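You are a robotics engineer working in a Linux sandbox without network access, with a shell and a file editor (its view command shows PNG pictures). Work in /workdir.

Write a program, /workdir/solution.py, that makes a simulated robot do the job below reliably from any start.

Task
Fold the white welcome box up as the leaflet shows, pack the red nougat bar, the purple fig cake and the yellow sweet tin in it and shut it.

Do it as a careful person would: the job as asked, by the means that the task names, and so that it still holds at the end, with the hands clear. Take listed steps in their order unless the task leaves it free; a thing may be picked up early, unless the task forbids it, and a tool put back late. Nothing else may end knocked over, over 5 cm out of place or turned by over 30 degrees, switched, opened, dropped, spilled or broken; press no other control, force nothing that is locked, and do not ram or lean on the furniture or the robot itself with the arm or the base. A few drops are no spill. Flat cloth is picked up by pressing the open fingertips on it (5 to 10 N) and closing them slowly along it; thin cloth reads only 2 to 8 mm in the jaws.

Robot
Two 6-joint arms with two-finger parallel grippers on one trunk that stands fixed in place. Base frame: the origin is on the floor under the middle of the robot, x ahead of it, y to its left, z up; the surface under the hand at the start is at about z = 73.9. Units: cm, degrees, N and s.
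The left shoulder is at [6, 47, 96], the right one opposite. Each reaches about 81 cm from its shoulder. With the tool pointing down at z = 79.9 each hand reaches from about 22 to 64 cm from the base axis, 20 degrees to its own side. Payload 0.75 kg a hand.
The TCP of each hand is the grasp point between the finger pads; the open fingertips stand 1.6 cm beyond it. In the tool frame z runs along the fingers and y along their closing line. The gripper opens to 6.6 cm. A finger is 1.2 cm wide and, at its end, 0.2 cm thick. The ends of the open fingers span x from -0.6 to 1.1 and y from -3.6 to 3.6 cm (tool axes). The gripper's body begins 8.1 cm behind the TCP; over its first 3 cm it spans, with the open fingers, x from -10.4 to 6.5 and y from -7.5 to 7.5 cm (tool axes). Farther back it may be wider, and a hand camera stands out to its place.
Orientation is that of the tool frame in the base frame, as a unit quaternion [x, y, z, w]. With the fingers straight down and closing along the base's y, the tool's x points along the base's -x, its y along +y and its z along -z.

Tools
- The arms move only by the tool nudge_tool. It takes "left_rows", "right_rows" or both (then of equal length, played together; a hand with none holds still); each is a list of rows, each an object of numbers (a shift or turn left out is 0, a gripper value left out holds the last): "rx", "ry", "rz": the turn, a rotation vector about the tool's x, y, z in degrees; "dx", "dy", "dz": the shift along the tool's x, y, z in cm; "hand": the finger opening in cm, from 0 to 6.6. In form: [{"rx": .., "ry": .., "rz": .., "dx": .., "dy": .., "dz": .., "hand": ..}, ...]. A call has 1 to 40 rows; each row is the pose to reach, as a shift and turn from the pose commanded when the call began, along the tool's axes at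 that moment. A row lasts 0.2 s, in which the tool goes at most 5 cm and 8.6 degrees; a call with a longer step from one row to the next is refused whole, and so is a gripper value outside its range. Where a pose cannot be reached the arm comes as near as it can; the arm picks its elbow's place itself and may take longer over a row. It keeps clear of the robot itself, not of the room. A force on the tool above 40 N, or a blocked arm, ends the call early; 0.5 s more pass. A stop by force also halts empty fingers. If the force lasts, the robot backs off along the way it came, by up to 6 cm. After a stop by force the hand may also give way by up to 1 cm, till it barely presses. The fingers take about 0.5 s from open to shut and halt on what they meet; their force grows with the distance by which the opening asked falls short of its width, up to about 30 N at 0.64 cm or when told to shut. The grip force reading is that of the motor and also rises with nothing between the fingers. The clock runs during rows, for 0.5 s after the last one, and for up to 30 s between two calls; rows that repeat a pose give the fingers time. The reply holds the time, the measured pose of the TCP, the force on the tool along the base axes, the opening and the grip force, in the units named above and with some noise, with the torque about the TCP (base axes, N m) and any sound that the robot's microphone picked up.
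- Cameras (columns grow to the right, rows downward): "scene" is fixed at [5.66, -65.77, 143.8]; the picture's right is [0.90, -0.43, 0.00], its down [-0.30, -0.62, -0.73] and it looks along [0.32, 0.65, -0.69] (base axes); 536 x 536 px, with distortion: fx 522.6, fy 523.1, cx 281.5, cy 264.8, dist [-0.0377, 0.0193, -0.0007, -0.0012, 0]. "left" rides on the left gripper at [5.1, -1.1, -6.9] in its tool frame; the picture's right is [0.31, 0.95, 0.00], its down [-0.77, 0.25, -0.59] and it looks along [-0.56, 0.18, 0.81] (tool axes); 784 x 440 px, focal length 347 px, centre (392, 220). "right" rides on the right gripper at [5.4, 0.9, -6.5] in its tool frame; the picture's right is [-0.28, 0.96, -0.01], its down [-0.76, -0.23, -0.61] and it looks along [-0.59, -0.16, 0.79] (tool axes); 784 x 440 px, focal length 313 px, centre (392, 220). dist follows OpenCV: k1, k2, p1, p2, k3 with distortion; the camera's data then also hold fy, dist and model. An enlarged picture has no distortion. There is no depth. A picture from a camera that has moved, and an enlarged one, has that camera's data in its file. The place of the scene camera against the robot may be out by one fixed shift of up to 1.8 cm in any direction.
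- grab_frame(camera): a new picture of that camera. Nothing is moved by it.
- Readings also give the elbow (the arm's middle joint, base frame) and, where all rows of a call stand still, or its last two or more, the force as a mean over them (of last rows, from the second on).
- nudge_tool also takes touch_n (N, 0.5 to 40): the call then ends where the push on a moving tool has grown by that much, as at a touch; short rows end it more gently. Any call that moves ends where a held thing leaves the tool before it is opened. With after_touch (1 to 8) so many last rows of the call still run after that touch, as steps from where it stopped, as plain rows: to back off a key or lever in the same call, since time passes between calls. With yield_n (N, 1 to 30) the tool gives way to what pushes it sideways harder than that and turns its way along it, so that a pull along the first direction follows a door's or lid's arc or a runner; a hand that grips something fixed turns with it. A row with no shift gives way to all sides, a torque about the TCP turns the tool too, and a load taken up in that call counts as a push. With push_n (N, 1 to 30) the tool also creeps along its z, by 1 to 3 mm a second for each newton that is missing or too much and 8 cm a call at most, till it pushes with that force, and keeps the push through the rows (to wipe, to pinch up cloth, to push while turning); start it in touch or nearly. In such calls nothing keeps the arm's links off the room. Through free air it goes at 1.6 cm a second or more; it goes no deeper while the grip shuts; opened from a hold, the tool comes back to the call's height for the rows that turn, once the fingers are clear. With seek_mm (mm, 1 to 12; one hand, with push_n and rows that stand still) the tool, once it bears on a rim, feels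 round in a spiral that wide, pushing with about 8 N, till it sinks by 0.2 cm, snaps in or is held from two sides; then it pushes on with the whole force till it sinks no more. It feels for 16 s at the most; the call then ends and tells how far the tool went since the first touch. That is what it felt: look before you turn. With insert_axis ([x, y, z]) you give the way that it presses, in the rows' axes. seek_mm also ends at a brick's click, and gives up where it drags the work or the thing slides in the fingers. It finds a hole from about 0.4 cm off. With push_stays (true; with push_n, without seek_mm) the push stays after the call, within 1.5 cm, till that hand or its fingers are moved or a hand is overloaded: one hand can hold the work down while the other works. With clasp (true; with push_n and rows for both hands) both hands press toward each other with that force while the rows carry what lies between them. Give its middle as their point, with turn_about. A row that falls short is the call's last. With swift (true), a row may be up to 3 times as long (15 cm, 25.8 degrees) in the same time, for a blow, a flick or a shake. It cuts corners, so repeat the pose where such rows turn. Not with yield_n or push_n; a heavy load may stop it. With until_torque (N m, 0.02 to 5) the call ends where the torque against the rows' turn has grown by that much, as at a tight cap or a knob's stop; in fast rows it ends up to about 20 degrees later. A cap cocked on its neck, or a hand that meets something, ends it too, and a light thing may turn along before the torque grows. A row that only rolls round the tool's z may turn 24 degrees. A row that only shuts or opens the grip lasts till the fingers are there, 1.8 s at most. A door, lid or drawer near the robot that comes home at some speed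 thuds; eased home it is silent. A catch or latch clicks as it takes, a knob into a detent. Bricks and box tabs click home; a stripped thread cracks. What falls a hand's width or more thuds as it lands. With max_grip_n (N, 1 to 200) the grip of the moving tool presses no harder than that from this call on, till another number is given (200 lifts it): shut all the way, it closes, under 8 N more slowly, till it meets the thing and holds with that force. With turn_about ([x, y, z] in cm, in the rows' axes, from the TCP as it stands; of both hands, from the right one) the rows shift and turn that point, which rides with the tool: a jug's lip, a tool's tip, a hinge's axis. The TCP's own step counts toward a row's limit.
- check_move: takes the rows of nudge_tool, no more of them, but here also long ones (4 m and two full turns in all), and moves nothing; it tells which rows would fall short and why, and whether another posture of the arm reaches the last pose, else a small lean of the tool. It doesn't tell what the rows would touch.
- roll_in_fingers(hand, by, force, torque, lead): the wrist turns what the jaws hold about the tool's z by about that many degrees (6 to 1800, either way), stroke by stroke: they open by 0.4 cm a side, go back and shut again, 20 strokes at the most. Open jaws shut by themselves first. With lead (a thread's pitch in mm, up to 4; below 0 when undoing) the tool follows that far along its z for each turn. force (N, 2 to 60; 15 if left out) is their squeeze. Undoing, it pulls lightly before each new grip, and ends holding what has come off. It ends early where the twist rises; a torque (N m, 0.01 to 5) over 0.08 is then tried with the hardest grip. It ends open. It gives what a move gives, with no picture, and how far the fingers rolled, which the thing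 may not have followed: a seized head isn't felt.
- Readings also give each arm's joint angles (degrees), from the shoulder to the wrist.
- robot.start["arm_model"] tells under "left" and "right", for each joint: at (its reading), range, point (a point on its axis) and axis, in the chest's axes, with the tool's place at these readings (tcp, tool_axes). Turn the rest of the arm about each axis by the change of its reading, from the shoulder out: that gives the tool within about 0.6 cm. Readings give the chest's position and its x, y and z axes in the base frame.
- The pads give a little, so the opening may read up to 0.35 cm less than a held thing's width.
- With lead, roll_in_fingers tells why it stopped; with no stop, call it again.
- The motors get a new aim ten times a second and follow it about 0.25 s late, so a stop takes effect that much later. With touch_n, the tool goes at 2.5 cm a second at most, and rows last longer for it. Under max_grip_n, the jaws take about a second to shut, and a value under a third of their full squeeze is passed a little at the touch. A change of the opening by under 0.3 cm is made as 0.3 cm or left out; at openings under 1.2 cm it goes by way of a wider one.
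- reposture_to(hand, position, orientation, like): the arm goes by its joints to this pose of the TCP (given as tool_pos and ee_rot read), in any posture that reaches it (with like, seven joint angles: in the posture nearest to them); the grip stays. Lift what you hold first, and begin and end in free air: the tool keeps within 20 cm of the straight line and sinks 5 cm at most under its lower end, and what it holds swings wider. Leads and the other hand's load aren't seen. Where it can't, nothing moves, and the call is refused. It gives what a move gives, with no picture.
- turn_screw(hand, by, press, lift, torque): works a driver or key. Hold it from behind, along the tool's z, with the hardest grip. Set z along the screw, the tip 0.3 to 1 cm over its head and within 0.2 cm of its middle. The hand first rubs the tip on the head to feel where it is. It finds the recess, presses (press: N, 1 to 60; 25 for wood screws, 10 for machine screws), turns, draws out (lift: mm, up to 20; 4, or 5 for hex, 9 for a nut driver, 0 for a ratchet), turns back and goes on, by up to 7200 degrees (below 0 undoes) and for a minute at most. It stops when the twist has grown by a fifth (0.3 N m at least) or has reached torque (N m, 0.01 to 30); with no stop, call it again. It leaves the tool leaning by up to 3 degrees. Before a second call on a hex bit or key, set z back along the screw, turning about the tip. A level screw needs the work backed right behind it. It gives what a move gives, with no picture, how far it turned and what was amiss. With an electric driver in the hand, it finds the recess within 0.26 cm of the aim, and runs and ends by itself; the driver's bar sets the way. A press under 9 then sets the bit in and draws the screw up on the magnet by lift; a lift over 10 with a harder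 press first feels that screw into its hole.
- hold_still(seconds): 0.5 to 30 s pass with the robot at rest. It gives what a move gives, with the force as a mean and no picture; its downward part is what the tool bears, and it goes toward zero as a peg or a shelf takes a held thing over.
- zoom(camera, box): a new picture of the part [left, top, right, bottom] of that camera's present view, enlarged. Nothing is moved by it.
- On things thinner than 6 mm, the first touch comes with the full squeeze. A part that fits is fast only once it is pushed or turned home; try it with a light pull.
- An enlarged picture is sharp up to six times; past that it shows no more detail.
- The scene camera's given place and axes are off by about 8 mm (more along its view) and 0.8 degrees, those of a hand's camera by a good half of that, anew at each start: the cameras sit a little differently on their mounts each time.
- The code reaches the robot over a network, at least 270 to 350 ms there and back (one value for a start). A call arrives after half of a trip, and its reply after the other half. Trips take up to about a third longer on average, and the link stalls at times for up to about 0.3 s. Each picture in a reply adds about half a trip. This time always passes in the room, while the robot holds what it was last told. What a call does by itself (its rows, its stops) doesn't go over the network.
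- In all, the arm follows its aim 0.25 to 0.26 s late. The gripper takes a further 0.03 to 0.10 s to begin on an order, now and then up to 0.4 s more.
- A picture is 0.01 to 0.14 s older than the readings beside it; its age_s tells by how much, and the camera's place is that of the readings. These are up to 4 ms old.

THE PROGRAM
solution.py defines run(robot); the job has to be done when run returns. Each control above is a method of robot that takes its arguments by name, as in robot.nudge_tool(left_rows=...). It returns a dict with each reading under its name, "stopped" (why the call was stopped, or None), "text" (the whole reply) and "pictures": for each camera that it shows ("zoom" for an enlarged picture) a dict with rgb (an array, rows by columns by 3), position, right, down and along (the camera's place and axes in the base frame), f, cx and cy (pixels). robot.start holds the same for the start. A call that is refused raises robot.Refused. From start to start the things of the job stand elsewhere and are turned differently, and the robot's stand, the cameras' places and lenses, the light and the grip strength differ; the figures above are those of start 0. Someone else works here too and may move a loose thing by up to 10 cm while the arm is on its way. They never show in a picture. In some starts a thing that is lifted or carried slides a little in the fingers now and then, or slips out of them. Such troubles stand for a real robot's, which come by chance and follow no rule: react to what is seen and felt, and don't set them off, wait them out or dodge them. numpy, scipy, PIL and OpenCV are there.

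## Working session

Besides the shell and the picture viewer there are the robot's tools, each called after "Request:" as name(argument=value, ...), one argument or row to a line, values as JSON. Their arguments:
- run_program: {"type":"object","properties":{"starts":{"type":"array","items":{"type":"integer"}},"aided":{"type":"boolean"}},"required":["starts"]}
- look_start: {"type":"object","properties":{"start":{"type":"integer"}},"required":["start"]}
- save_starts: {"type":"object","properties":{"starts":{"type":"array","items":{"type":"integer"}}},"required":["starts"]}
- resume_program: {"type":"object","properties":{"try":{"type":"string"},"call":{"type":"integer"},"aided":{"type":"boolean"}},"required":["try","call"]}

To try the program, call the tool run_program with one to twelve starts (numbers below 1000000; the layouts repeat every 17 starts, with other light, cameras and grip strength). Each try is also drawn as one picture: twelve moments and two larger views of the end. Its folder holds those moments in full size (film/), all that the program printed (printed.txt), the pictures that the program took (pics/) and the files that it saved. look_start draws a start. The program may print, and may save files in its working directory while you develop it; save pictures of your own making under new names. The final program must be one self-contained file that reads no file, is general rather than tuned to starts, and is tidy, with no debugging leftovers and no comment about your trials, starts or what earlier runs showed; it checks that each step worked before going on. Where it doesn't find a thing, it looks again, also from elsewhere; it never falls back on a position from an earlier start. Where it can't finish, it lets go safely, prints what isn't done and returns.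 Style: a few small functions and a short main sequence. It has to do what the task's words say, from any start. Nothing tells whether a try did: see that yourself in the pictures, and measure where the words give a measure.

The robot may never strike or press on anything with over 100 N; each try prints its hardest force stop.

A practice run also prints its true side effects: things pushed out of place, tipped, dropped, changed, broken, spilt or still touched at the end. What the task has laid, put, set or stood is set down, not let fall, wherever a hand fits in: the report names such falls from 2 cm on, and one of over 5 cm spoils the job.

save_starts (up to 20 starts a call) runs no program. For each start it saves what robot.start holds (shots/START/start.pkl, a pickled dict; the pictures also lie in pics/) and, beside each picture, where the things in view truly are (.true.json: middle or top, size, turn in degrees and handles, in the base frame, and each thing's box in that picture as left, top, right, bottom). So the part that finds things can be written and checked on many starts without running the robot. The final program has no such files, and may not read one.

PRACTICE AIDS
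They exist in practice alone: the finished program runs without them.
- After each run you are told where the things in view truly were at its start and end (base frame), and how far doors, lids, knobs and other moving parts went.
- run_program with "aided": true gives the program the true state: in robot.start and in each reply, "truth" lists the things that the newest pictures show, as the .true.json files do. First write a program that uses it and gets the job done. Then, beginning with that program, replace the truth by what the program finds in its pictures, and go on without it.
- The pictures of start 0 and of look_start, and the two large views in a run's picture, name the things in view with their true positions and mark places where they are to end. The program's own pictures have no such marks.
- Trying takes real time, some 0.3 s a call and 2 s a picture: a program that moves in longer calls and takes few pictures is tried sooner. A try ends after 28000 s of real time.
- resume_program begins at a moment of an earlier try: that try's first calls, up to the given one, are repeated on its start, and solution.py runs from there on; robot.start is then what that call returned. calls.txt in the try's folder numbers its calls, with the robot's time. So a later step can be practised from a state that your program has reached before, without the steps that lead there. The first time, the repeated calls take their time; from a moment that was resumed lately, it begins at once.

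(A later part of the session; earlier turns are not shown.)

```bash
cd /workdir && cat src/f_fold.py
```

```text
# ---------------------------------------------------------------- handling the box

OWN_SIDE = {'left': 1, 'right': -1}


def withdraw(rig, box, hand, away=20, height=17):
    """Take a hand up and back to where its camera overlooks the box."""
    side, (x, y) = OWN_SIDE[hand], box.T[:2, 3]
    if hand == 'right' and box.folds['front'] > 80 and box.folds['lid'] < 80:
        away += 14                              # the lid is next
    T = pose(aim(-UP, [0, side, 0]), [min(x, 36 - 3 * side), side * max(side * y + away, 3), box.level(height)])
    rig.travel(hand, [T], OPEN, box.level(8))


def look(rig, box, hands, *loose):
    """Bring the box up to date from the cameras of some hands, if need be from other places."""
    for place in ((20, 17), (16, 25), (28, 22)):
        for hand in hands:
            withdraw(rig, box, hand, *place)
        if track(box, [rig.view(hand) for hand in hands], loose):
            return
    raise Failed('the box cannot be made out')


def let_go(rig):
    """Ease the fingers open and draw both hands back."""
    for hand, arm in rig.arms.items():
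        T, arm.grip = arm.tip_pose(), arm.width
        keys = [Key(T @ pose(p=[0, 0, -back]), min(arm.width + wider, OPEN), speed=back / 2)
                for back, wider in ((0.4, 0.5), (1.2, 2), (7, 2))]
        with suppress(Stopped):
            rig.move(options={'max_grip_n': 200}, **{hand: keys})


def repeat(rig, stroke, check, tries, what):
    """Do a stroke until the check after it passes."""
    for _ in range(tries):
        try:
            stroke()
        except Stopped:
            log('   !! STOPPED', traceback.format_exc().split('in stroke')[-1][:150], repr(sys.exc_info()[1])[:90])  # DEV
            let_go(rig)
        if check():
            return
    raise Failed(what)


def pinning(box, hand, y, lean=0., toward=0.):
    """Pose of a hand with its open fingertips on the box's middle line, leaning toward its shoulder."""
    way = unit([-toward, OWN_SIDE[hand], 0])
    return pose(aim(-UP - lean * way, way), apply(box.T, [0, y, HALF + 0.5 * lean]))


def pin(rig, hand, T, force=14):
    """Hold the box down at a pose; returns that pose at the height where the fingertips met the card."""
    rig.travel(hand, [shifted(T, UP), T], OPEN, T[2, 3] + 9)
    rig.move(speed=0.4, **{hand: [Key(T, push=-f * UP) for f in (0, 4, force)]})
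    return shifted(T, (rig.arms[hand].tip_pose() - T)[2, 3] * UP)


def feel_card(rig, box, hand):
    """Press on the card to learn how far the fingertips truly stand out."""
    arm, T = rig.arms[hand], pinning(box, hand, 10 * OWN_SIDE[hand])
    pin(rig, hand, T)
    for _ in range(3):
        log('~feel', hand, round(arm.tip_pose()[2, 3] - T[2, 3], 2))  # DEV
        arm.tip[2] += arm.tip_pose()[2, 3] - T[2, 3]
        rig.move(speed=0.4, **{hand: Key(T, push=-14 * UP)})
    rig.move(speed=0.5, **{hand: [T, shifted(T, UP)]})


def slide(rig, box, pins, way):
    """Drag the box under the fingertips of one hand or both through some poses."""
    force, keys = 18 - 4.5 * len(pins), {}
    for hand, T in pins.items():
        T = pin(rig, hand, T, force)
        points = [apply(B @ inv(box.T), T[:3, 3]) for B in [box.T] + way]
        keys[hand] = [Key(pose(T[:3, :3], p), push=force * (0.32 * unit(b - a) - UP))
                      for a, b in zip(points, points[1:]) for p in (a, b)]
    rig.move(speed=1, **keys)
    rig.move(**{hand: [shifted(rig.arms[hand].tip_pose(), z * UP) for z in (0, 1)] for hand in pins})
    log('~drag', list(pins), way[-1][:2, 3])  # DEV
    box.T = way[-1]
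    look(rig, box, list(pins))


def place(rig, box, x, y):
    """Slide the box to a place; as long as its front lies flat, a second hand also turns it square."""
    goal = pose(p=[x, y, box.level(0)])
    for _ in range(6):
        off, askew = (goal - box.T)[:3, 3], norm(rotvec(box.T)) > 4 and box.folds['front'] < 10
        if abs(off[0]) < 1 and abs(off[1]) < 2 and not askew:
            return
        helpers = [pinning(box, 'left', 16, lean, 0.4) for lean in (0.35, 0.6)]
        helpers = [T for T in helpers if askew and rig.arms['left'].reaches(T, shifted(T, 9 * UP))]
        if helpers:
            slide(rig, box, {'right': pinning(box, 'right', -16), 'left': helpers[0]},
                  [blend(box.T, shifted(goal, [0, 3, 0]), t / 4) for t in range(1, 5)] + [goal])
        else:
            slide(rig, box, {'right': pinning(box, 'right', -4)}, [shifted(box.T, off * (0.4 if askew else 1))])
    raise Failed('the box cannot be slid into place')


def take_side(rig, box, hand, along, lean, z):
    """Grip the near side from above, which also sets it upright."""
    side = OWN_SIDE[hand]
    T = box.T @ pose(aim([0, -lean * side, -1], [0, -side, 0]), [-8.15, along, z])
    rig.travel(hand, [shifted(T, -0.7 * box.T[:3, 0])], 4, box.level(9))
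    rig.move(speed=0.3, rest=3, **{hand: Key(T, 0)})
    return T


def leave_side(rig, box, hand, back=6):
    T = shifted(rig.arms[hand].tip_pose(), -0.7 * box.T[:3, 0])
    rig.move(**{hand: [Key(T, 4, speed=0.4), T @ pose(p=[0, 0, -back])]})


def take_front(rig, box, x, y):
    """Grip the front wall with the left hand and slide the box to a place; returns the hand's key for a tipped box."""
    grip, goal = pose(aim([0.25, 0, -1], [-1, 0, 0]), [0, -0.5, 1.9]), pose(p=[x, y, box.level(0)])

    def held(tip, T=goal):
        return Key(T @ pose(rot(x=-tip), [0, 8.8, -HALF]) @ grip, 0, -4 * UP)

    first = held(0, box.T).T
    rig.travel('left', [first, held(0).T, held(15).T], 4, box.level(9))
    rig.move(speed=1, left=[Key(first, 0)] * 5 + [held(0)])
    box.T = goal
    return held


def leave_front(rig):
    T = rig.arms['left'].tip_pose()
    rig.move(left=[Key(T, 3)] * 3 + [shifted(T, 6 * UP)])


# ---------------------------------------------------------------- folding

def pinch(C, R, tilt, back, width, grip, force, z=HALF):
    """Key frame of a hand with one fingertip behind a crease and the other toward the panel's edge."""
    turned = rot(y=-tilt) @ R
    finger = [-back, 0, z + 0.5 * abs(R[2, 0]) + 0.15 * sin(tilt)]
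    return Key(C @ pose(turned, finger + np.sign(turned[0, 1]) * turned[:, 1] * width / 2), grip, -force * UP)


def prise(rig, box, name, along, length, facing, press=16, lean=0., held=None):
    """Bend a low panel up: one finger presses behind the crease, the other takes the edge, and the hand rolls.

    If the left hand holds the box, it first tips it, so that the edge comes to lie well up the finger."""
    arm, C, R = rig.arms['right'], box.crease(name, along), aim([0, lean, -1], [0, facing, 0])
    reach, top = length * cos(22 if held else box.folds[name]), 52
    back = min(OPEN - reach - 0.5, 0.9)

    def key(tilt, grip, force, z=HALF):
        return pinch(C, R, tilt, back + 0.8 * bool(held), grip or back + reach - 0.3 * (tilt / 50) ** 2, grip, force, z)

    if held:
        ready = pinch(C, R, -20, 5.7 - length, OPEN, OPEN, 0, 2.6)
        rig.travel('right', [ready.T] + [key(tilt, 0, 0).T for tilt in (0, top / 2, top)], OPEN, box.level(8))
        rig.move(speed=1, left=held(11))
        rig.move(speed=0.4, rest=2, right=key(-20, length + 0.8, 0, 2.1))
        rig.move(speed=0.3, right=[key(-1.5, back + reach, force) for force in (2, 5, press)],
                 left=[held(tip) for tip in (7, 3, 0)])
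    else:
        wide = min(back + reach + 0.7, OPEN)
        rig.travel('right', [key(tilt, wide, 0, 1).T for tilt in (0, top / 2, top)], wide, box.level(8))
        rig.move(speed=0.3, right=[key(-1.5, wide, force) for force in (0, 5, press)])
    miss = (inv(C) @ (arm.tip_pose() - arm.target))[:3, 3]; peek(rig, 'right')  # DEV
    rig.move(rest=0, options={'max_grip_n': press / 2},
             right=[key(tilt, 0, press) for tilt in [-1.5] * 7 + [*np.linspace(0, top, 9)[1:]]])
    log('prise', name, miss, 'w', arm.width, rig.reply['right_grip_force'], peek(rig, 'right', name))  # DEV
    arm.grip = arm.width + 0.35
    rig.move(speed=1, options={'max_grip_n': 200}, right=[key(top, 0, 0, z).T for z in (HALF, 0.6, 1)]
             + [key(top - 15, OPEN, 0, 1.3), key(0, OPEN, 0, 2)])


def overfold(rig, box, name, along, length, facing, top, roll=45):
    """Fold a raised panel far past upright: one fingertip holds the card down behind it while the hand rolls and shuts."""
    C, R, low = box.crease(name, along), aim(-UP, [0, facing, 0]), box.folds[name]
    back = min(OPEN - length * cos(low) - 0.6, 4.1 if roll > 40 else 5.7)

    def key(a, force, z=HALF):
        if a < 90 + roll:
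            tilt = np.interp(a, [low, max(low + 15, 85), 90 + roll], [0, min(7 * back, 0.7 * roll), roll])
            width = length * sin(90 + tilt - a) + back * cos(tilt)
        else:
            x, y = back + back * sin(roll) * cos(a), back * sin(roll) * sin(a)
            tilt, width = atan2(y, x), np.hypot(x, y)
        return pinch(C, R, tilt, back, min(width, OPEN), min(width, OPEN) - sin(a) * force / 100, force, z)

    rig.travel('right', [key(a, 0, 1).T for a in (0, 100, 135)], OPEN, box.level(8))
    rig.move(speed=0.3, right=[key(0, force) for force in (0, 5, 15)])
    rig.move(speed=0.5, rest=3, right=[key(a, 10 + a / 15) for a in np.linspace(low, top, 12)])
    log('over', name, top, peek(rig, 'right', name), rig.arms['right'].width, rig.reply['right_contact_force'])  # DEV
    rig.move(speed=0.5, right=[key(a, a / 15) for a in np.linspace(top, top / 2, 9)] + [key(0, 0, 1)])


def fold_side(rig, box, sign):
    """Prise a side up, first by its back ear, and overfold it until it stands."""
    side, ear = (name + ('+' if sign > 0 else '-') for name in ('side', 'back ear'))

    def stroke():
        if box.folds[side] > 30:
            place(rig, box, 35.6 - 1.4 * sign, -15.5)
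            overfold(rig, box, side, 4.5, 5.15, -sign, 135 if box.folds[side] < 55 else 150)
            return
        place(rig, box, 35.5 - 2 * sign, -14)
        if box.folds[side] > 11:
            prise(rig, box, side, -6, 5.15, -sign)
        elif box.folds[ear] > 14:
            prise(rig, box, side, -9.8, 5, -sign)
        else:
            prise(rig, box, ear, sign * 10.9, 5.66, sign, 14, 0.25 * sign)

    def stands():
        look(rig, box, ['right'], angles(side, 0, 95), angles(ear, -3, 50))
        return box.folds[side] > 73

    repeat(rig, stroke, stands, 14, 'a side does not stand up')


def fold_sides(rig, box):
    for sign in (1, -1):
        fold_side(rig, box, sign)


def tuck_ear(rig, box, hand, name):
    """Take an ear round its crease with one finger, the other behind the side, and nip the two together."""
    side = PANELS[name][0]
    C = box.crease(name, np.sign(PANELS[side][1][0]) * 11.4, {side: 86})

    def key(a, away=0):
        middle, down = rot(y=-a / 2) @ UP, [-0.27, -np.sign(C[2, 1]), 0]
        reach = 3.2 * sin(a / 2) - 1.2 - 0.15 * cos(a / 2) - away
        return Key(C @ pose(aim(down, -middle), reach * middle), 6.4 * cos(a / 2) + 0.2)

    rig.travel(hand, [key(-15, 1).T] + [key(a).T for a in (0, 60, 120, 180)], OPEN, box.level(9))
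    rig.move(speed=1, rest=3, **{hand: [key(a) for a in np.linspace(-15, 164, 12)]})
    log('tuck', name, peek(rig, hand, name), rig.arms[hand].width, rig.reply[hand + '_grip_force'])  # DEV
    rig.move(speed=1.5, **{hand: [key(a) for a in np.linspace(164, 60, 6)] + [shifted(key(60, 0.5).T, 4 * UP)]})


def fold_ear(rig, box, name, x, y):
    """One hand pins the blank while the other tucks an ear in."""
    hand, helper, at, lean = ('left', 'right', -17, 0.2) if 'front' in name else ('right', 'left', 13, 0.3)

    def stroke():
        place(rig, box, x, y)
        pin(rig, helper, pinning(box, helper, at, lean))
        tuck_ear(rig, box, hand, name)

    def tucked():
        look(rig, box, [helper, hand], angles(name, 0, 120))
        return box.folds[name] > 78

    repeat(rig, stroke, tucked, 4, 'an ear does not stay in')


def fold_ears(rig, box):
    for name, x, y in (('back ear-', 37, -13), ('front ear-', 37, -13), ('back ear+', 33.5, -9), ('front ear+', 33.5, -9)):
        fold_ear(rig, box, name, x, y)


def on_inner_wall(box, front, over, x, force=0, backed=True):
    """Key frame of the left hand with one fingertip on the inner wall and, if backed, the other behind the front wall."""
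    def panel(front):
        top = min(0.8 * over, 84)
        return inv(box.T) @ box.panel('inner', {'front': front, 'top': top, 'inner': over - top})

    point, tilt = [x, 17.6, -0.2], min(35, 0.6 * (176 - over)) if backed else 45
    width = backed * max(9 - apply(panel(90), point)[1], 0) / cos(tilt)
    R = aim([0, -sin(tilt), -cos(tilt)], [-1, 0, 0])
    return Key(box.T @ pose(R, apply(panel(front), point) + R[:, 1] * width / 2), width, force * (box.T @ panel(front))[:3, 2])


def raise_front(rig, box):
    """One hand lifts the box by a side; a finger of the other gets under the front wall, raises it and bends its top over."""
    C, R = box.crease('front', -5), rot(y=45) @ aim(-UP, [0, 1, 0])

    def under(a, radius=8.8):
        return C @ pose(R, rot(y=-a) @ [radius, 0, 0])

    steps = [(a, 0, 2) for a in (35, 50, 65, 80, 90)] + [(90, a, 5) for a in range(17, 86, 17)] + [(90, 45, 0), (65, 35, 0), (35, 25, 0)]
    keys = [on_inner_wall(box, front, over, -5, force, False) for front, over, force in steps]
    rig.travel('left', [under(2.5, 13), under(3), keys[9].T], 0, box.level(9))
    hold = take_side(rig, box, 'right', -1, 0.25, 2)
    rig.move(speed=1, right=shifted(hold, 4.5 * UP))
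    rig.move(speed=1, left=[under(3, 9.7), under(15, 9), under(25)], right=[shifted(hold, 4.5 * UP)] * 2 + [hold])
    rig.move(speed=1.2, left=keys, right=[Key(hold, push=key.push * [-1, -1, 0] - 5 * UP) for key in keys])
    leave_side(rig, box, 'right')


def hold_sides(rig, box):
    """Lay the right fingers across the back ears and draw them down and together, which sets both sides upright."""
    y = -2.6 - 2 * cos(box.folds['back ear+']) - 2 * cos(box.folds['back ear-'])
    keys = [Key(box.T @ pose(aim([0, cos(40), -sin(40)], UP), [0, y + t * (-2.1 - y), 4.4 - 1.2 * t]),
                OPEN - 2.6 * t, -(2 + 14 * t) * UP) for t in np.linspace(0, 1, 10)]
    rig.travel('right', [shifted(keys[0].T, UP)], OPEN, box.level(9))
    rig.move(speed=0.3, right=keys)
    return keys[::-2]


def straighten_back_ears(rig, box):
    start, end = (box.T @ pose(aim([0, 0.2, -1], UP), [0, y, 1.3]) for y in (-13, -8.6))
    rig.travel('right', [start, end], OPEN, box.level(7))
    rig.move(speed=1, right=[end, end, start])


def press_tabs(rig, box):
    T = box.T @ pose(aim([0.25, 0.1, -1], [-0.3, 1, 0]), [-6, 8.2, 5.4])
    rig.travel('right', [shifted(T, UP), T], 0, box.level(7))
    rig.move(speed=0.3, rest=3, right=[Key(T, push=-force * UP) for force in range(0, 27, 2)])
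    st(rig, box, 'press')  # DEV
    rig.move(speed=1, right=[Key(T, push=-12 * UP), T, shifted(T, UP)])


def roll_front(rig, box):
    """Take the inner wall over the ears and down, squeeze the double wall shut and press its tabs into their slots."""
    def over(a):                                # the front wall must not bear on the ears while the inner one passes them
        return np.interp(a, [45, 80, 125, 165], [89, 85, 85, 90]), a, 5, min(3, (176 - a) / 25)

    def astride(y, z, grip):
        return Key(box.T @ pose(aim(-UP, [-1, 0, 0]), [5, y, z]), grip)

    hook = box.folds['top'] + box.folds['inner']
    keys = [on_inner_wall(box, a, hook - 5, 5) for a in np.linspace(box.folds['front'] - 15, over(hook)[0], 5)]
    keys += [on_inner_wall(box, *over(a)) for a in np.linspace(hook, 176, 20)]
    letting_go = hold_sides(rig, box)
    rig.travel('left', [key.T for key in keys[::3]], keys[0].grip, box.level(12))
    for i in range(0, 21, 3): rig.move(speed=1, left=keys[:3]); keys = keys[3:]; st(rig, box, 'roll')  # DEV
    rig.move(speed=1, left=keys)
    st(rig, box, 'rolled')  # DEV
    rig.move(speed=0.4, left=[astride(7.95, 2, 2.3)] * 2 + [astride(7.65, 0.9, 2.9)] * 2)
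    for _ in range(5):
        rig.move(speed=0.3, rest=8, left=astride(8.3, 1.1, 0))
        st(rig, box, 'squeeze')  # DEV
        if rig.arms['left'].width < 1:
            break
    rig.move(options={'max_grip_n': 8}, left=astride(8.3, 0.9, 0))
    rig.move(right=letting_go)
    press_tabs(rig, box)
    straighten_back_ears(rig, box)
    rig.move(options={'max_grip_n': 200}, left=[astride(8.2, 1, 3)] * 3 + [astride(8.2, 8, 3)])


ROLLED = dict.fromkeys(['front', 'top', 'inner', 'side+', 'side-'], 90)
SPRUNG = [{'front': front, 'top': 0.6 * hook, 'inner': 0.4 * hook, 'side+': 79, 'side-': 79}
          for front in range(0, 70, 4) for hook in range(0, 2 * front + 1, 15)]


def fold_front(rig, box):
    """Raise the front wall, roll the inner wall over the ears and press on it until its tabs click."""
    clicks = rig.clicks

    def stroke():
        if box.folds['top'] + box.folds['inner'] < 22:
            place(rig, box, 35, -11)
            raise_front(rig, box)
        else:
            place(rig, box, 35, -4)
            (roll_front if box.folds['front'] < 80 else press_tabs)(rig, box)

    def locked():
        look(rig, box, HANDS, SPRUNG + [ROLLED], angles('back ear+', 60, 100), angles('back ear-', 60, 100))
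        return box.folds['front'] > 80 and rig.clicks > clicks

    repeat(rig, stroke, locked, 8, 'the front wall does not lock')


def crease_lid_panel(rig, box, name, x, along, length, facing, tops, wanted):
    """Fold a wing or the flap in while the lid lies on the table and the left hand holds the box."""
    def stroke():
        held = take_front(rig, box, x, -5)
        look(rig, box, ['right'])
        if box.folds[name] < 29:
            prise(rig, box, name, along, length, facing, held=held)
            look(rig, box, ['right'], angles(name, 0, 60))
        for top in tops:
            if 29 <= box.folds[name] < min(top / 2 - 8, wanted):
                overfold(rig, box, name, along, length, facing, top, 45 if top < 150 else 33)
                look(rig, box, ['right'], angles(name, 0, 110))
        leave_front(rig)

    def folded():
        look(rig, box, HANDS, angles(name, 0, 110))
        return box.folds[name] >= wanted

    repeat(rig, stroke, folded, 5, 'the wings and the flap are not all folded in')


def crease_lid(rig, box):
    crease_lid_panel(rig, box, 'wing+', 32, -23, 4.43, -1, (140, 176), 80)
    crease_lid_panel(rig, box, 'wing-', 40.5, -23, 4.43, 1, (140, 176), 80)
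    crease_lid_panel(rig, box, 'flap', 36, 0, 4.27, -1, (115,), 46)


def behind_lid(box, a, beyond=0.):
    """Key frame of the right hand with its fingertips on the outside of the lid, which has been turned by an angle."""
    back, along = min(0.72 * a, 90), np.interp(a, [70, 125], [13, 10.5]) + beyond
    point = apply(box.panel('lid', {'back': back, 'lid': a - back}), [0, -13.75 - along, -0.5])
    return Key(pose(box.T[:3, :3] @ aim([0, np.interp(a, [50, 100], [1, 1.6]), -1], UP), point), OPEN)


RAISED = [{'back': back, 'lid': lid} for back in range(0, 60, 5) for lid in range(0, 60, 5)]


def raise_lid(rig, box):
    """Tip the box sideways so that the right hand gets under the lid, and bend the back wall and the lid up."""
    def stroke():
        take_front(rig, box, 37, -1)
        leave_front(rig)
        look(rig, box, HANDS)
        T, edge = take_side(rig, box, 'left', -1, 0.65, 0.9), box.T @ pose(p=[8.3, 0, 0])
        tipped = edge @ pose(rot(y=20)) @ inv(edge) @ T
        rig.travel('right', [behind_lid(box, 4, 8).T] + [behind_lid(box, a).T for a in (5, 60, 115)], OPEN, box.level(8))
        rig.move(speed=1, left=tipped)
        rig.move(speed=1, right=[behind_lid(box, 4, 2), behind_lid(box, 16)],
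                 left=[tipped, Key(shifted(T, -0.4 * UP), 0, -15 * UP)])
        rig.move(right=[behind_lid(box, a) for a in range(25, 116, 15)])
        log('lid up', peek(rig, 'left', 'back', 'lid'))  # DEV
        rig.move(right=[behind_lid(box, a) for a in range(100, 24, -15)] + [behind_lid(box, 25, 12)])
        leave_side(rig, box, 'left')

    def raised():
        look(rig, box, HANDS, RAISED)
        return box.folds['back'] > 20

    repeat(rig, stroke, raised, 3, 'the back wall and the lid are not raised')


def over_flap(box, lid, flap, down=0., inward=0.):
    """Key frame of the left hand with one fingertip on the lid and the other on its flap."""
    folds = {'back': 90, 'lid': lid, 'flap': flap}
    a, b = apply(box.panel('lid', folds), [0, -26.7, -HALF]), apply(box.panel('flap', folds), [0, -33.25, -HALF])
    x, y = box.T[:3, 0], box.T[:3, 1]
    return Key(pose(aim(np.cross(b - a, x), -x), (a + b) / 2), norm(b - a) - inward / 15, -down * UP - inward * y)


def tuck_flap(rig, box):
    """The right hand backs the box while the left bends the flap in behind the front wall and presses the lid down."""
    backing = box.T @ pose(aim([0, 0.85, -1], UP), [0, -9.4, 3.6])
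    on_top = box.T @ pose(aim([0, 0.08, -1], [-1, 0, 0]), [0, 6.8, 5.5])
    steps = ((69, 60, 3, 0), (69, 75, 3, 2), (70, 90, 3, 3), (71, 107, 3, 3), (78, 107, 4, 3))
    rig.travel('left', [over_flap(box, *a).T for a in ((60, 45), (69, 45), (78, 105), (90, 40))], OPEN, box.level(15))
    rig.move(speed=0.4, left=over_flap(box, 69, 48, 3))
    rig.move(right=[shifted(rig.arms['right'].target, [0, -2, 1.5]), shifted(backing, [0, -2, 4]),
                    shifted(backing, [0, -1.5, 0]), Key(backing, speed=0.5)])
    log('backed', peek(rig, 'left', 'back', 'lid', 'flap', 'wing+', 'wing-'))  # DEV
    rig.move(speed=0.6, left=[over_flap(box, *step) for step in steps],
             right=[Key(backing, push=0.7 * step[3] * box.T[:3, 1]) for step in steps])
    log('tucked', peek(rig, 'left', 'back', 'lid', 'flap', 'wing+', 'wing-'))  # DEV
    rig.move(speed=0.5, right=backing,
             left=[over_flap(box, 79, 80, 4), over_flap(box, 83, 45, 6), Key(on_top, 5.4, -8 * UP), Key(on_top, 5.4, -14 * UP)])
    log('pressed', peek(rig, 'left', 'back', 'lid', 'flap', 'wing+', 'wing-'))  # DEV
    rig.move(speed=0.5, left=[on_top, shifted(on_top, 4 * UP)], right=shifted(backing, [0, -2, 2]))


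def shut_lid(rig, box):
    look(rig, box, HANDS, RAISED)
    take_side(rig, box, 'left', 3, 0.85, 2.9)
    rig.travel('right', [behind_lid(box, 25, 8).T] + [behind_lid(box, a).T for a in (25, 60, 100, 160)], OPEN, box.level(8))
    rig.move(right=[behind_lid(box, a) for a in range(25, 131, 15)])
    leave_side(rig, box, 'left', 12)
    rig.move(speed=1, right=[behind_lid(box, a) for a in (140, 150, 158)])
    log('leaning', peek(rig, 'left', 'back', 'lid', 'flap', 'wing+', 'wing-'))  # DEV
    box.folds.update(back=90, lid=64)
    tuck_flap(rig, box)
    box.folds = dict.fromkeys(box.folds, 90)
    look(rig, box, HANDS)
```

```bash
cd /workdir && cat src/d_see.py src/g_sweets.py src/h_main.py
```

```text
# ---------------------------------------------------------------- seeing

def camera_pose(picture):
    U, _, V = np.linalg.svd(np.c_[picture['right'], picture['down'], picture['along']])
    return pose(U @ V, picture['position'])


def sample(image, pixels):
    return cv2.remap(image, np.float32(pixels - 0.5), None, cv2.INTER_LINEAR, borderMode=cv2.BORDER_REPLICATE)


class View:
    """A picture with the pose of its camera."""

    def __init__(self, picture, T):
        self.T, self.f, self.centre = T, picture['f'], np.array([picture['cx'], picture['cy']])
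        self.rgb = cv2.GaussianBlur(np.float32(picture['rgb']), (0, 0), 0.7)
        self.size = np.array(self.rgb.shape[1::-1])
        r, g, b = np.moveaxis(np.log(self.rgb + 25), 2, 0)
        self.green = g - (r + b) / 2
        self.tint = np.dstack([r - b, self.green])
        self.white = (r + b) / 2 - np.clip(self.green, -0.15, 0.3)
        black = np.uint8((self.rgb.max(2) < 60) & (abs(self.green + 0.03) < 0.12))
        self.robot = cv2.dilate(cv2.morphologyEx(black, cv2.MORPH_OPEN, np.ones((15, 15))), np.ones((7, 7))) > 0

    def project(self, points, T=None):
        d = apply(inv(self.T if T is None else T), points)
        return self.centre + self.f * d[..., :2] / np.maximum(d[..., 2:], 1e-3)

    def on_plane(self, pixels, z):
        rays = np.c_[(pixels - self.centre) / self.f, np.ones(len(pixels))] @ self.T[:3, :3].T
        return self.T[:3, 3] + rays * ((z - self.T[2, 3]) / np.minimum(rays[:, 2:], -0.05))

    def shows(self, pixels):
        """Whether pixels lie in the picture and off the robot's own black parts."""
        inside = (abs(pixels - self.size / 2) < self.size / 2 - 3).all(-1)
        u, v = np.moveaxis(np.where(inside[..., None], pixels, 0).astype(int), -1, 0)
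        return inside & ~self.robot[v, u]

    def edge_pixels(self, frames, which, T=None):
        """Where edge points lie in the picture, and their outward normals there."""
        at, along, out = (self.project(edge_points(frames, which, 0.05 * d), T)
                          for d in (0, EDGE_TANGENT[which], EDGE_NORMAL[which]))
        normal = (along - at)[:, ::-1] * [1, -1]
        normal /= norm(normal, axis=1)[:, None] + 1e-9
        return at, normal * np.sign(np.sum(normal * (out - at), 1))[:, None]

    def find_edges(self, pixels, normals, reach):
        """How far along each normal the white ends, and how clearly."""
        s = np.arange(-1.5 * reach - 1.5, 1.5 * reach + 1.6, 0.5)
        profile = sample(self.white, pixels[:, None] + normals[:, None] * s[:, None])
        drop, s = (profile[:, :-4] - profile[:, 4:]) / 2, s[3:-3]
        before, here, after = drop[:, :-2], drop[:, 1:-1], drop[:, 2:]
        peak = (here > before) & (here >= after)
        best = np.arange(len(pixels)), (np.minimum(here, 0.12) * peak * np.exp(-0.5 * (s / reach) ** 2)).argmax(1)
        fine = np.clip((before - after)[best] / ((before - 2 * here + after)[best] - 1e-9), -1, 1) / 4
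        return s[best[1]] + fine, np.clip((here[best] - 0.025) / 0.04, 0, 1) * peak[best]

    def edge_maps(self, blur):
        """For 16 directions, how near each pixel is to an edge where the white ends in that direction."""
        smooth = cv2.GaussianBlur(self.white, (0, 0), 0.8)
        gx, gy = cv2.Sobel(smooth, -1, 1, 0) / 8, cv2.Sobel(smooth, -1, 0, 1) / 8
        slope = np.hypot(gx, gy) + 1e-6
        strength = np.clip((slope - 0.015) / 0.04, 0, 1) * ~self.robot
        maps = [np.float32(strength * (gx * cos(a) + gy * sin(a) < -0.9 * slope)) for a in np.arange(16) * 22.5]
        return np.array([cv2.GaussianBlur(cv2.dilate(m, np.ones((2 * blur - 1,) * 2)), (0, 0), blur) for m in maps])

    def edge_match(self, maps, pixels, normals):
        shown = self.shows(pixels)
        u, v = np.moveaxis(np.where(shown[..., None], pixels, 0).astype(int), -1, 0)
        return maps[np.round(atan2(normals[..., 1], normals[..., 0]) / 22.5).astype(int) % 16, v, u] * shown, shown


def fit_edges(views, model, x, spread, reaches=(12, 9, 7, 5, 4, 3, 2, 1.5, 1.5)):
    """Fit model(x) = (panel frames, camera poses) to the cut edges in the views, x being 0 +- spread beforehand.

    Returns x, its information matrix and the share of the edges in sight that fit."""
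    prior = np.diag(1 / np.asarray(spread, float) ** 2)
    for reach in reaches:
        frames, cameras = model(x)
        nudged = [model(x + 0.01 * d) for d in np.eye(len(x))]
        J, found = [np.zeros((0, len(x)))], [np.zeros((2, 0))]
        for i, view in enumerate(views):
            which = edges_in_sight(frames, cameras[i][:3, 3])
            which = which[view.shows(view.project(edge_points(frames, which), cameras[i]))]
            if len(which):
                at, normal = view.edge_pixels(frames, which, cameras[i])
                J.append(np.transpose([np.sum((view.project(edge_points(F, which), C[i]) - at) * normal, 1) / 0.01
                                       for F, C in nudged]))
                found.append(view.find_edges(at, normal, reach))
        J, (miss, clear) = np.vstack(J), np.hstack(found)
        step = np.zeros(len(x))
        for _ in range(5):
            weight = clear / (1 + ((miss - J @ step) * 2.5 / reach) ** 2) ** 2 / (reach / 2) ** 2
            information = J.T @ (J * weight[:, None])
            step = np.linalg.solve(information + prior, J.T @ (weight * miss) - prior @ x)
        x = x + step
    return x, information, np.sum((clear > 0.5) & (abs(miss - J @ step) < 1.3)) / max(len(miss), 200)


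def find_blank(view, z):
    """Rough pose of the flat blank: its shape is matched to what is white, with green table around it."""
    grid = np.stack([*np.mgrid[-30:110:0.5, -85:75:0.5], np.full((280, 320), z)], -1)
    pixels = view.project(grid)
    known = view.shows(pixels) & (grid[..., 0] > 17) & (norm(grid[..., :2] - view.T[:2, 3], axis=2) < 60)
    lit = known & (sample(view.rgb.max(2), pixels) > 80)
    green = np.uint8(np.clip(500 * sample(view.green, pixels) + 100, 0, 255))
    split = cv2.threshold(green[lit], 0, 255, cv2.THRESH_OTSU)[0]
    card = np.float32(lit * np.where(green > split, -1, 1))
    best = (-np.inf,)
    for turn in range(-180, 180, 3):
        shape = np.zeros((161, 161), np.float32)
        for panel in PANELS.values():
            corners = (np.array(panel[3]) @ rot(z=turn)[:2, :2].T)[:, ::-1] * 2 + 80
            cv2.fillPoly(shape, [np.int32(np.round(corners * 8))], 1, shift=3)
        shape = 3 * shape - 2 * cv2.dilate(shape, np.ones((11, 11)))
        _, score, _, (j, i) = cv2.minMaxLoc(cv2.matchTemplate(card, shape, cv2.TM_CCORR))
        best = max(best, (score, turn, i + 80, j + 80))
    return pose(rot(z=best[1]), grid[best[2:]])


def camera_over_blank(view, box):
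    """The camera's pose in the flat blank's frame, its information matrix and the share of edge that fits."""
    flat, guess = panel_frames({}), inv(box) @ view.T
    which = edges_in_sight(flat, guess[:3, 3])[::2]
    at, normals = view.edge_pixels(flat, which, guess)
    near = (abs(at - view.size / 2) < view.size / 2 + 40).all(1)
    turns = np.mgrid[-6:6:17j, -6:6:17j, -6:6:7j].reshape(3, -1).T
    rays = apply(inv(guess), EDGE_POINT[which[near]]) @ Rotation.from_rotvec(np.radians(turns)).as_matrix()
    score = view.edge_match(view.edge_maps(3), view.centre + view.f * rays[..., :2] / rays[..., 2:], normals[near])[0]
    x, information, share = fit_edges([view], lambda x: (flat, [guess @ twist(x)]),
                                      np.r_[turns[score.sum(1).argmax()], 0, 0, 0], [8, 8, 8, 4, 4, 4])
    return guess @ twist(x), information, share




# ---------------------------------------------------------------- the sweets

class Sweet:
    """A thing to pack: its size, the bounds of its warmth and greenness, and its place in the box."""

    def __init__(self, name, length, width, colour, berth):
        self.name, self.length, self.width, self.colour = name, length, width, colour
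        self.berth = pose(rot(z=berth[2]), [*berth[:2], HALF])
        self.turns = range(0, 360, 15 if length == width else 180)
        ring = [(cos(a), sin(a)) for a in self.turns] if length == width else list(product((-1, 1), (-1, 1)))
        self.corners = np.array([(x * length / 2, y * width / 2, z) for x, y in ring for z in (0, 1.95)])

    def distance(self, A, B):
        """How far the sweet's outline at one pose is from that at another."""
        return norm((apply(A, self.corners)[:, None] - apply(B, self.corners))[..., :2], axis=2).min(1).max()


SWEETS = [Sweet('red nougat bar', 11, 3.8, ((0.5, -3), (3, -0.1)), (0, -3.6, 0)),
          Sweet('purple fig cake', 7, 4.8, ((-3, -3), (0.45, -0.2)), (-2.9, 2.6, 90)),
          Sweet('yellow sweet tin', 5.4, 5.4, ((0.6, 0.15), (3, 3)), (3.3, 2.3, 0))]
LOOKOUTS = [((30, 38, 36), (37, 38)), ((30, 15, 36), (35, 12)), ((41, 21, 34), (55, 16)), ((42, 38, 36), (50, 38)),
            ((28, 26, 36), (30, 26)), ((26, 8, 28), (30, -2)), ((38, 14, 28), (50, 0))]
HAND_CORNERS = [(x, side * y, z) for x, y, z in ((-2.4, 7.5, -9), (1.4, 7.5, -9), (-2.4, 7.5, -11.3), (1.4, 7.5, -11.3),
                                                 (-11, 3.2, -11), (6.5, 2.3, -7.5), (6.5, 2.3, -11.5)) for side in (-1, 1)]
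TRUNK_FRONT, WORK_ZONE = 18.3, 25               # the least x for a low hand; the y up to which folding needs the table


def view_from(rig, hand, eye, target, z):
    """A picture taken from a point above the table toward one on it."""
    arm = rig.arms[hand]
    camera = pose(aim(np.subtract([*target, 0], eye), [-1, 0, 0]) @ rot(z=90), eye + z * UP)
    rig.travel(hand, [camera @ inv(arm.mount) @ pose(p=arm.tip)], OPEN, z + 9)
    return rig.view(hand)


def look_for(rig, sweets, z, lookouts, at_least=1):
    """Look from one place after another until the sweets are found; returns their poses and the views."""
    found, views = {}, []
    for eye, target in lookouts:
        views.append(view_from(rig, 'left', eye, target, z))
        for sweet in sweets:
            T = find_sweet(views[-1], sweet, z)
            if T is not None:
                found[sweet] = shifted(T, (z - T[2, 3]) * UP)
        if len(found) == len(sweets) and len(views) >= at_least:
            return found, views
    raise Failed('the ' + ' and the '.join(s.name for s in sweets if s not in found) + ' cannot be found')


def plan_grip(arm, sweet, at, goals):
    """The most upright poses of the hand in which to take a sweet and to set it down at one of some goals."""
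    def workable(poses):
        poses = [T for T in poses if apply(T, HAND_CORNERS)[:, 0].min() > TRUNK_FRONT]
        return [(T, q) for T in poses for q, room in [arm.posture_for([shifted(T, 8 * UP), T])] if room > 8]

    ways = product((0, 12, -12, 24, -24, 35, -35), (0, 10, -10), (0, 12, -12, 24, -24))
    for lean, tilt, skew in sorted(ways, key=lambda way: np.abs(way) @ [1, 3, 1.5]):
        R = aim(-UP, [1, 0, 0]) @ rot(y=lean) @ rot(x=tilt)
        grip = pose(R, UP + R[:, 2] / R[2, 2] * (0.55 * abs(sin(lean)) + 2.8 * abs(sin(tilt)) - 0.55))
        takes = workable([at @ pose(rot(z=turn + skew)) @ grip for turn in sweet.turns])
        puts = takes and workable([goal @ pose(rot(z=turn)) @ grip for goal in goals for turn in (0, 180)])
        if puts:
            log('~grip', sweet.name, lean, tilt, skew)  # DEV
            take, put = min(product(takes, puts), key=lambda pair: norm(pair[0][1] - pair[1][1]))
            return take[0], put[0]
    raise Failed(f'the {sweet.name} is out of reach')


def move_sweet(rig, sweet, at, goals):
    """Take a sweet gently to one of some poses, unless it has moved, is missed or slips out."""
    arm, height = rig.arms['left'], at[2, 3] + 8
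    take, put = plan_grip(arm, sweet, at, goals)
    rig.travel('left', [shifted(take, 5.5 * UP), take], OPEN, height)
    now = find_sweet(rig.view('left'), sweet, at[2, 3], 0.4)
    log('take', sweet.name, at[:2, 3], now is not None and (now - at)[:3, 3], '->', put[:2, 3])  # DEV
    if now is None or sweet.distance(now, at) > 2.2:
        return
    take = shifted(take, np.clip((now - at)[:3, 3], [-3, -3, -0.25], [3, 3, 0.4]))
    rig.move(speed=1, left=take)
    rig.move(rest=8, options={'max_grip_n': 4.5}, left=Key(take, 0))
    log('gripped', arm.width, rig.reply['left_grip_force'], (arm.tip_pose() - take)[:3, 3])  # DEV
    rig.carrying = True
    for T in (shifted(put, 0.1 * UP), take):    # if the way is barred, it goes back to where it was
        with suppress(Stopped):
            if abs(arm.width - sweet.width) < 0.7:
                rig.travel('left', [shifted(T, 2 * UP), T], 0, height)
                rig.move(speed=0.6, left=T)
            break
    rig.carrying, arm.grip, T = False, arm.width, arm.tip_pose()
    rig.move(options={'max_grip_n': 200}, left=[Key(T, arm.width + 0.9)] * 3 + [shifted(T, 6 * UP)])


def clear_table(rig, z):
    """Set those sweets aside that lie where the box is to be folded."""
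    for _ in range(10):
        found, views = look_for(rig, SWEETS, z, LOOKOUTS, 3)
        in_the_way = [s for s in SWEETS if apply(found[s], s.corners)[:, 1].min() < WORK_ZONE - 1 or found[s][0, 3] < 26]
        if not in_the_way:
            return
        sweet, (grid, room) = in_the_way[0], bare_table(views, z)
        room = np.minimum(np.minimum(room, grid[..., 1] - WORK_ZONE), sweet.length / 3 + 3.3)
        merit = (room - 0.02 * norm(grid[..., :2] - [33, 30], axis=2)) * (abs(grid[..., 0] - 41) < 13)
        spot = grid[np.unravel_index(merit.argmax(), merit.shape)]
        try:
            move_sweet(rig, sweet, found[sweet], [pose(rot(z=turn), spot) for turn in range(0, 180, 30)])
        except Stopped:
            let_go(rig)
    raise Failed('the sweets cannot be set aside')


def pack_sweet(rig, box, sweet):
    lookouts, z = [((box.T[0, 3] - 4, box.T[1, 3] + 7, 24), box.T[:2, 3] + [4, 0])] + LOOKOUTS, box.level(-HALF)
    at = look_for(rig, [sweet], z, lookouts[1:] + lookouts[:1])[0][sweet]

    def stroke():
        look(rig, box, ['left'])
        move_sweet(rig, sweet, at, [box.T @ sweet.berth])

    def packed():
        nonlocal at
        at = look_for(rig, [sweet], z, lookouts)[0][sweet]
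        log('packed', sweet.name, round(sweet.distance(at, box.T @ sweet.berth), 2))  # DEV
        return sweet.distance(at, box.T @ sweet.berth) < 1.3

    repeat(rig, stroke, packed, 5, f'the {sweet.name} is not in its place in the box')


def pack(rig, box):
    for sweet in SWEETS:
        pack_sweet(rig, box, sweet)


# ---------------------------------------------------------------- getting ready

class Survey:
    """Calibrates the arms on the flat blank and finds where that lies, from all views taken so far."""
    SPREAD = np.array([0.7, 0.6, 0.6, 2, 2, 3, 0.5, 0.5, 0.5, 0.4, 0.4, 1, 0.9, 0.9, 0.9])
    POSES = [(90, 30, 18), (135, 10, 14), (45, 10, 14), (180, 20, 14),              # camera's bearing, lean, height
             (225, 25, 10), (270, 0, 14), (270, 40, 9), (315, 30, 10), (0, 0, 16), (180, 35, 10), (90, 15, 10)]

    def __init__(self, rig):
        self.rig, self.z, self.places, self.views = rig, 74., [], []
        self.brightest = dict.fromkeys(HANDS, 0)

    @property
    def blank(self):
        x, y, turn = self.places[-1]
        return pose(rot(z=turn), [x, y, self.z])

    def moved_to(self, T):
        self.places.append(np.array([*T[:2, 3], atan2(T[1, 0], T[0, 0])]))

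    def add(self, arm, view):
        """Take a view in; if the blank does not show where it was, it is sought anywhere."""
        self.brightest[arm.name] = np.maximum(self.brightest[arm.name], view.rgb.mean(2))
        camera, information, share = camera_over_blank(view, self.blank) if self.places else (None, None, 0)
        if share < 0.6:
            camera, information, share = camera_over_blank(view, find_blank(view, self.z))
        if share < 0.6:
            log('~survey miss', arm.name, share)  # DEV
            return False
        slack = 7 if sum(v[0] is arm for v in self.views) < 2 else 2.5
        if not self.places or norm(apply(view.T @ inv(camera) - self.blank, [[0, 8, 0], [0, -8, 0]]), axis=1).max() > slack:
            log('new place', (view.T @ inv(camera))[:3, 3])  # DEV
            self.moved_to(view.T @ inv(camera))
        log('~survey', arm.name, round(share, 2), rotvec(inv(self.blank @ camera) @ view.T), (self.blank @ camera - view.T)[:3, 3])  # DEV
        noise = 2 * inv(information + 1e-3 * np.eye(6)) + np.diag([0.12] * 3 + [0.05] * 3) ** 2
        self.views.append((arm, arm.q, len(self.places) - 1, camera, np.linalg.cholesky(inv(noise)).T))
        self.solve()
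        return True

    def solve(self):
        def misfit(x):
            errors, places = dict(zip(HANDS, x[:30].reshape(2, 15))), x[31:].reshape(-1, 3)
            out = [x[:30] / np.tile(self.SPREAD, 2), [x[30] - 74], (places - self.places).ravel() / 20]
            for arm, q, place, camera, weight in self.views:
                blank = pose(rot(z=places[place, 2]), [*places[place, :2], x[30]])
                D = inv(blank @ camera) @ arm.true_tool(q, errors[arm.name]) @ arm.mount
                r = weight @ np.r_[rotvec(D), D[:3, 3]]
                out.append(r / (1 + r @ r / 30) ** 0.25)
            return np.concatenate(out)

        left, right = self.rig.arms.values()
        x = least_squares(misfit, np.r_[left.errors, right.errors, self.z, np.ravel(self.places)], method='lm', ftol=1e-4).x
        left.errors, right.errors, self.z, self.places = x[:15], x[15:30], x[30], list(x[31:].reshape(-1, 3))

    def tour(self, hand, wanted):
        """Look at the blank from several sides with one hand, find its fingertips and take it out of the way."""
        arm, side, good = self.rig.arms[hand], OWN_SIDE[hand], 0
        for bearing, lean, height in self.POSES * 2:
            x, y, z = self.blank[:3, 3]
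            toward = np.array([cos(bearing), side * sin(bearing), 0])
            R = aim(0.2 * toward + [0.1, -side * sin(lean) / cos(lean), -1], toward)
            along, eye = R @ arm.mount[:3, 2], R @ (arm.mount[:3, 3] - TIP)
            target = [np.clip(x, 33, 36), side * max(side * y + 2, -5), z]
            T = pose(R, (target - eye + 0.8 * along * (height + eye[2]) / along[2]) * [1, 1, 0] + (z + height) * UP)
            if arm.reaches(T):
                self.rig.travel(hand, [T], OPEN, z + 12)
                view = self.rig.view(hand)
                good += self.add(arm, view)
                tip = find_fingertips(view, self.brightest[hand], arm) if good >= wanted else None
                if tip is not None:
                    arm.tip = tip
                    return stand_by(self.rig, hand)
        raise Failed(f'the {hand} hand cannot be calibrated')


def stand_by(rig, hand):
    rig.travel(hand, [pose(aim(-UP, [-1, OWN_SIDE[hand], 0]), [32, 36 * OWN_SIDE[hand], 96])], OPEN, 90)


def get_ready(rig):
    """Find the blank, clear the table round it, slide it to the middle and calibrate both arms on it."""
    survey = Survey(rig)
    stand_by(rig, 'left')
    lookouts = [((33, -20, 42), (38, -18)), ((30, -35, 36), (36, -28)), ((28, -12, 32), (34, -5))]
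    if not any(survey.add(rig.arms['right'], view_from(rig, 'right', *lookout, survey.z)) for lookout in lookouts):
        raise Failed('the flat box cannot be found')
    for hand in ('right', 'left'):
        survey.tour(hand, 4)
    clear_table(rig, survey.z - HALF)
    stand_by(rig, 'left')
    box = Box(survey.blank)
    look(rig, box, ['right'])
    feel_card(rig, box, 'right')
    place(rig, box, 34, -10)
    survey.moved_to(box.T)
    for hand in ('right', 'left'):
        survey.tour(hand, 9)
    box.T = survey.blank
    residuals(survey)  # DEV
    feel_card(rig, box, 'left')
    stand_by(rig, 'left')
    feel_card(rig, box, 'right')
    return box


# ---------------------------------------------------------------- the job

STEPS = [('fold the sides up', fold_sides), ('fold the ears in', fold_ears), ('roll the front wall over', fold_front),
         ('fold the wings and the flap in', crease_lid), ('raise the back wall and the lid', raise_lid),
         ('pack the sweets', pack), ('shut the lid', shut_lid)]


def run(robot):
    rig, to_do = Rig(robot), list(STEPS)
    try:
        box = get_ready(rig)
        while to_do:
            to_do[0][1](rig, box)
            to_do.pop(0)
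    except (Failed, robot.Refused) as why:
        let_go(rig)
        print(f'Stopped, as {why}. Not done:', ', '.join(name for name, _ in to_do))
    else:
        print('The box is folded, packed and shut.')
```

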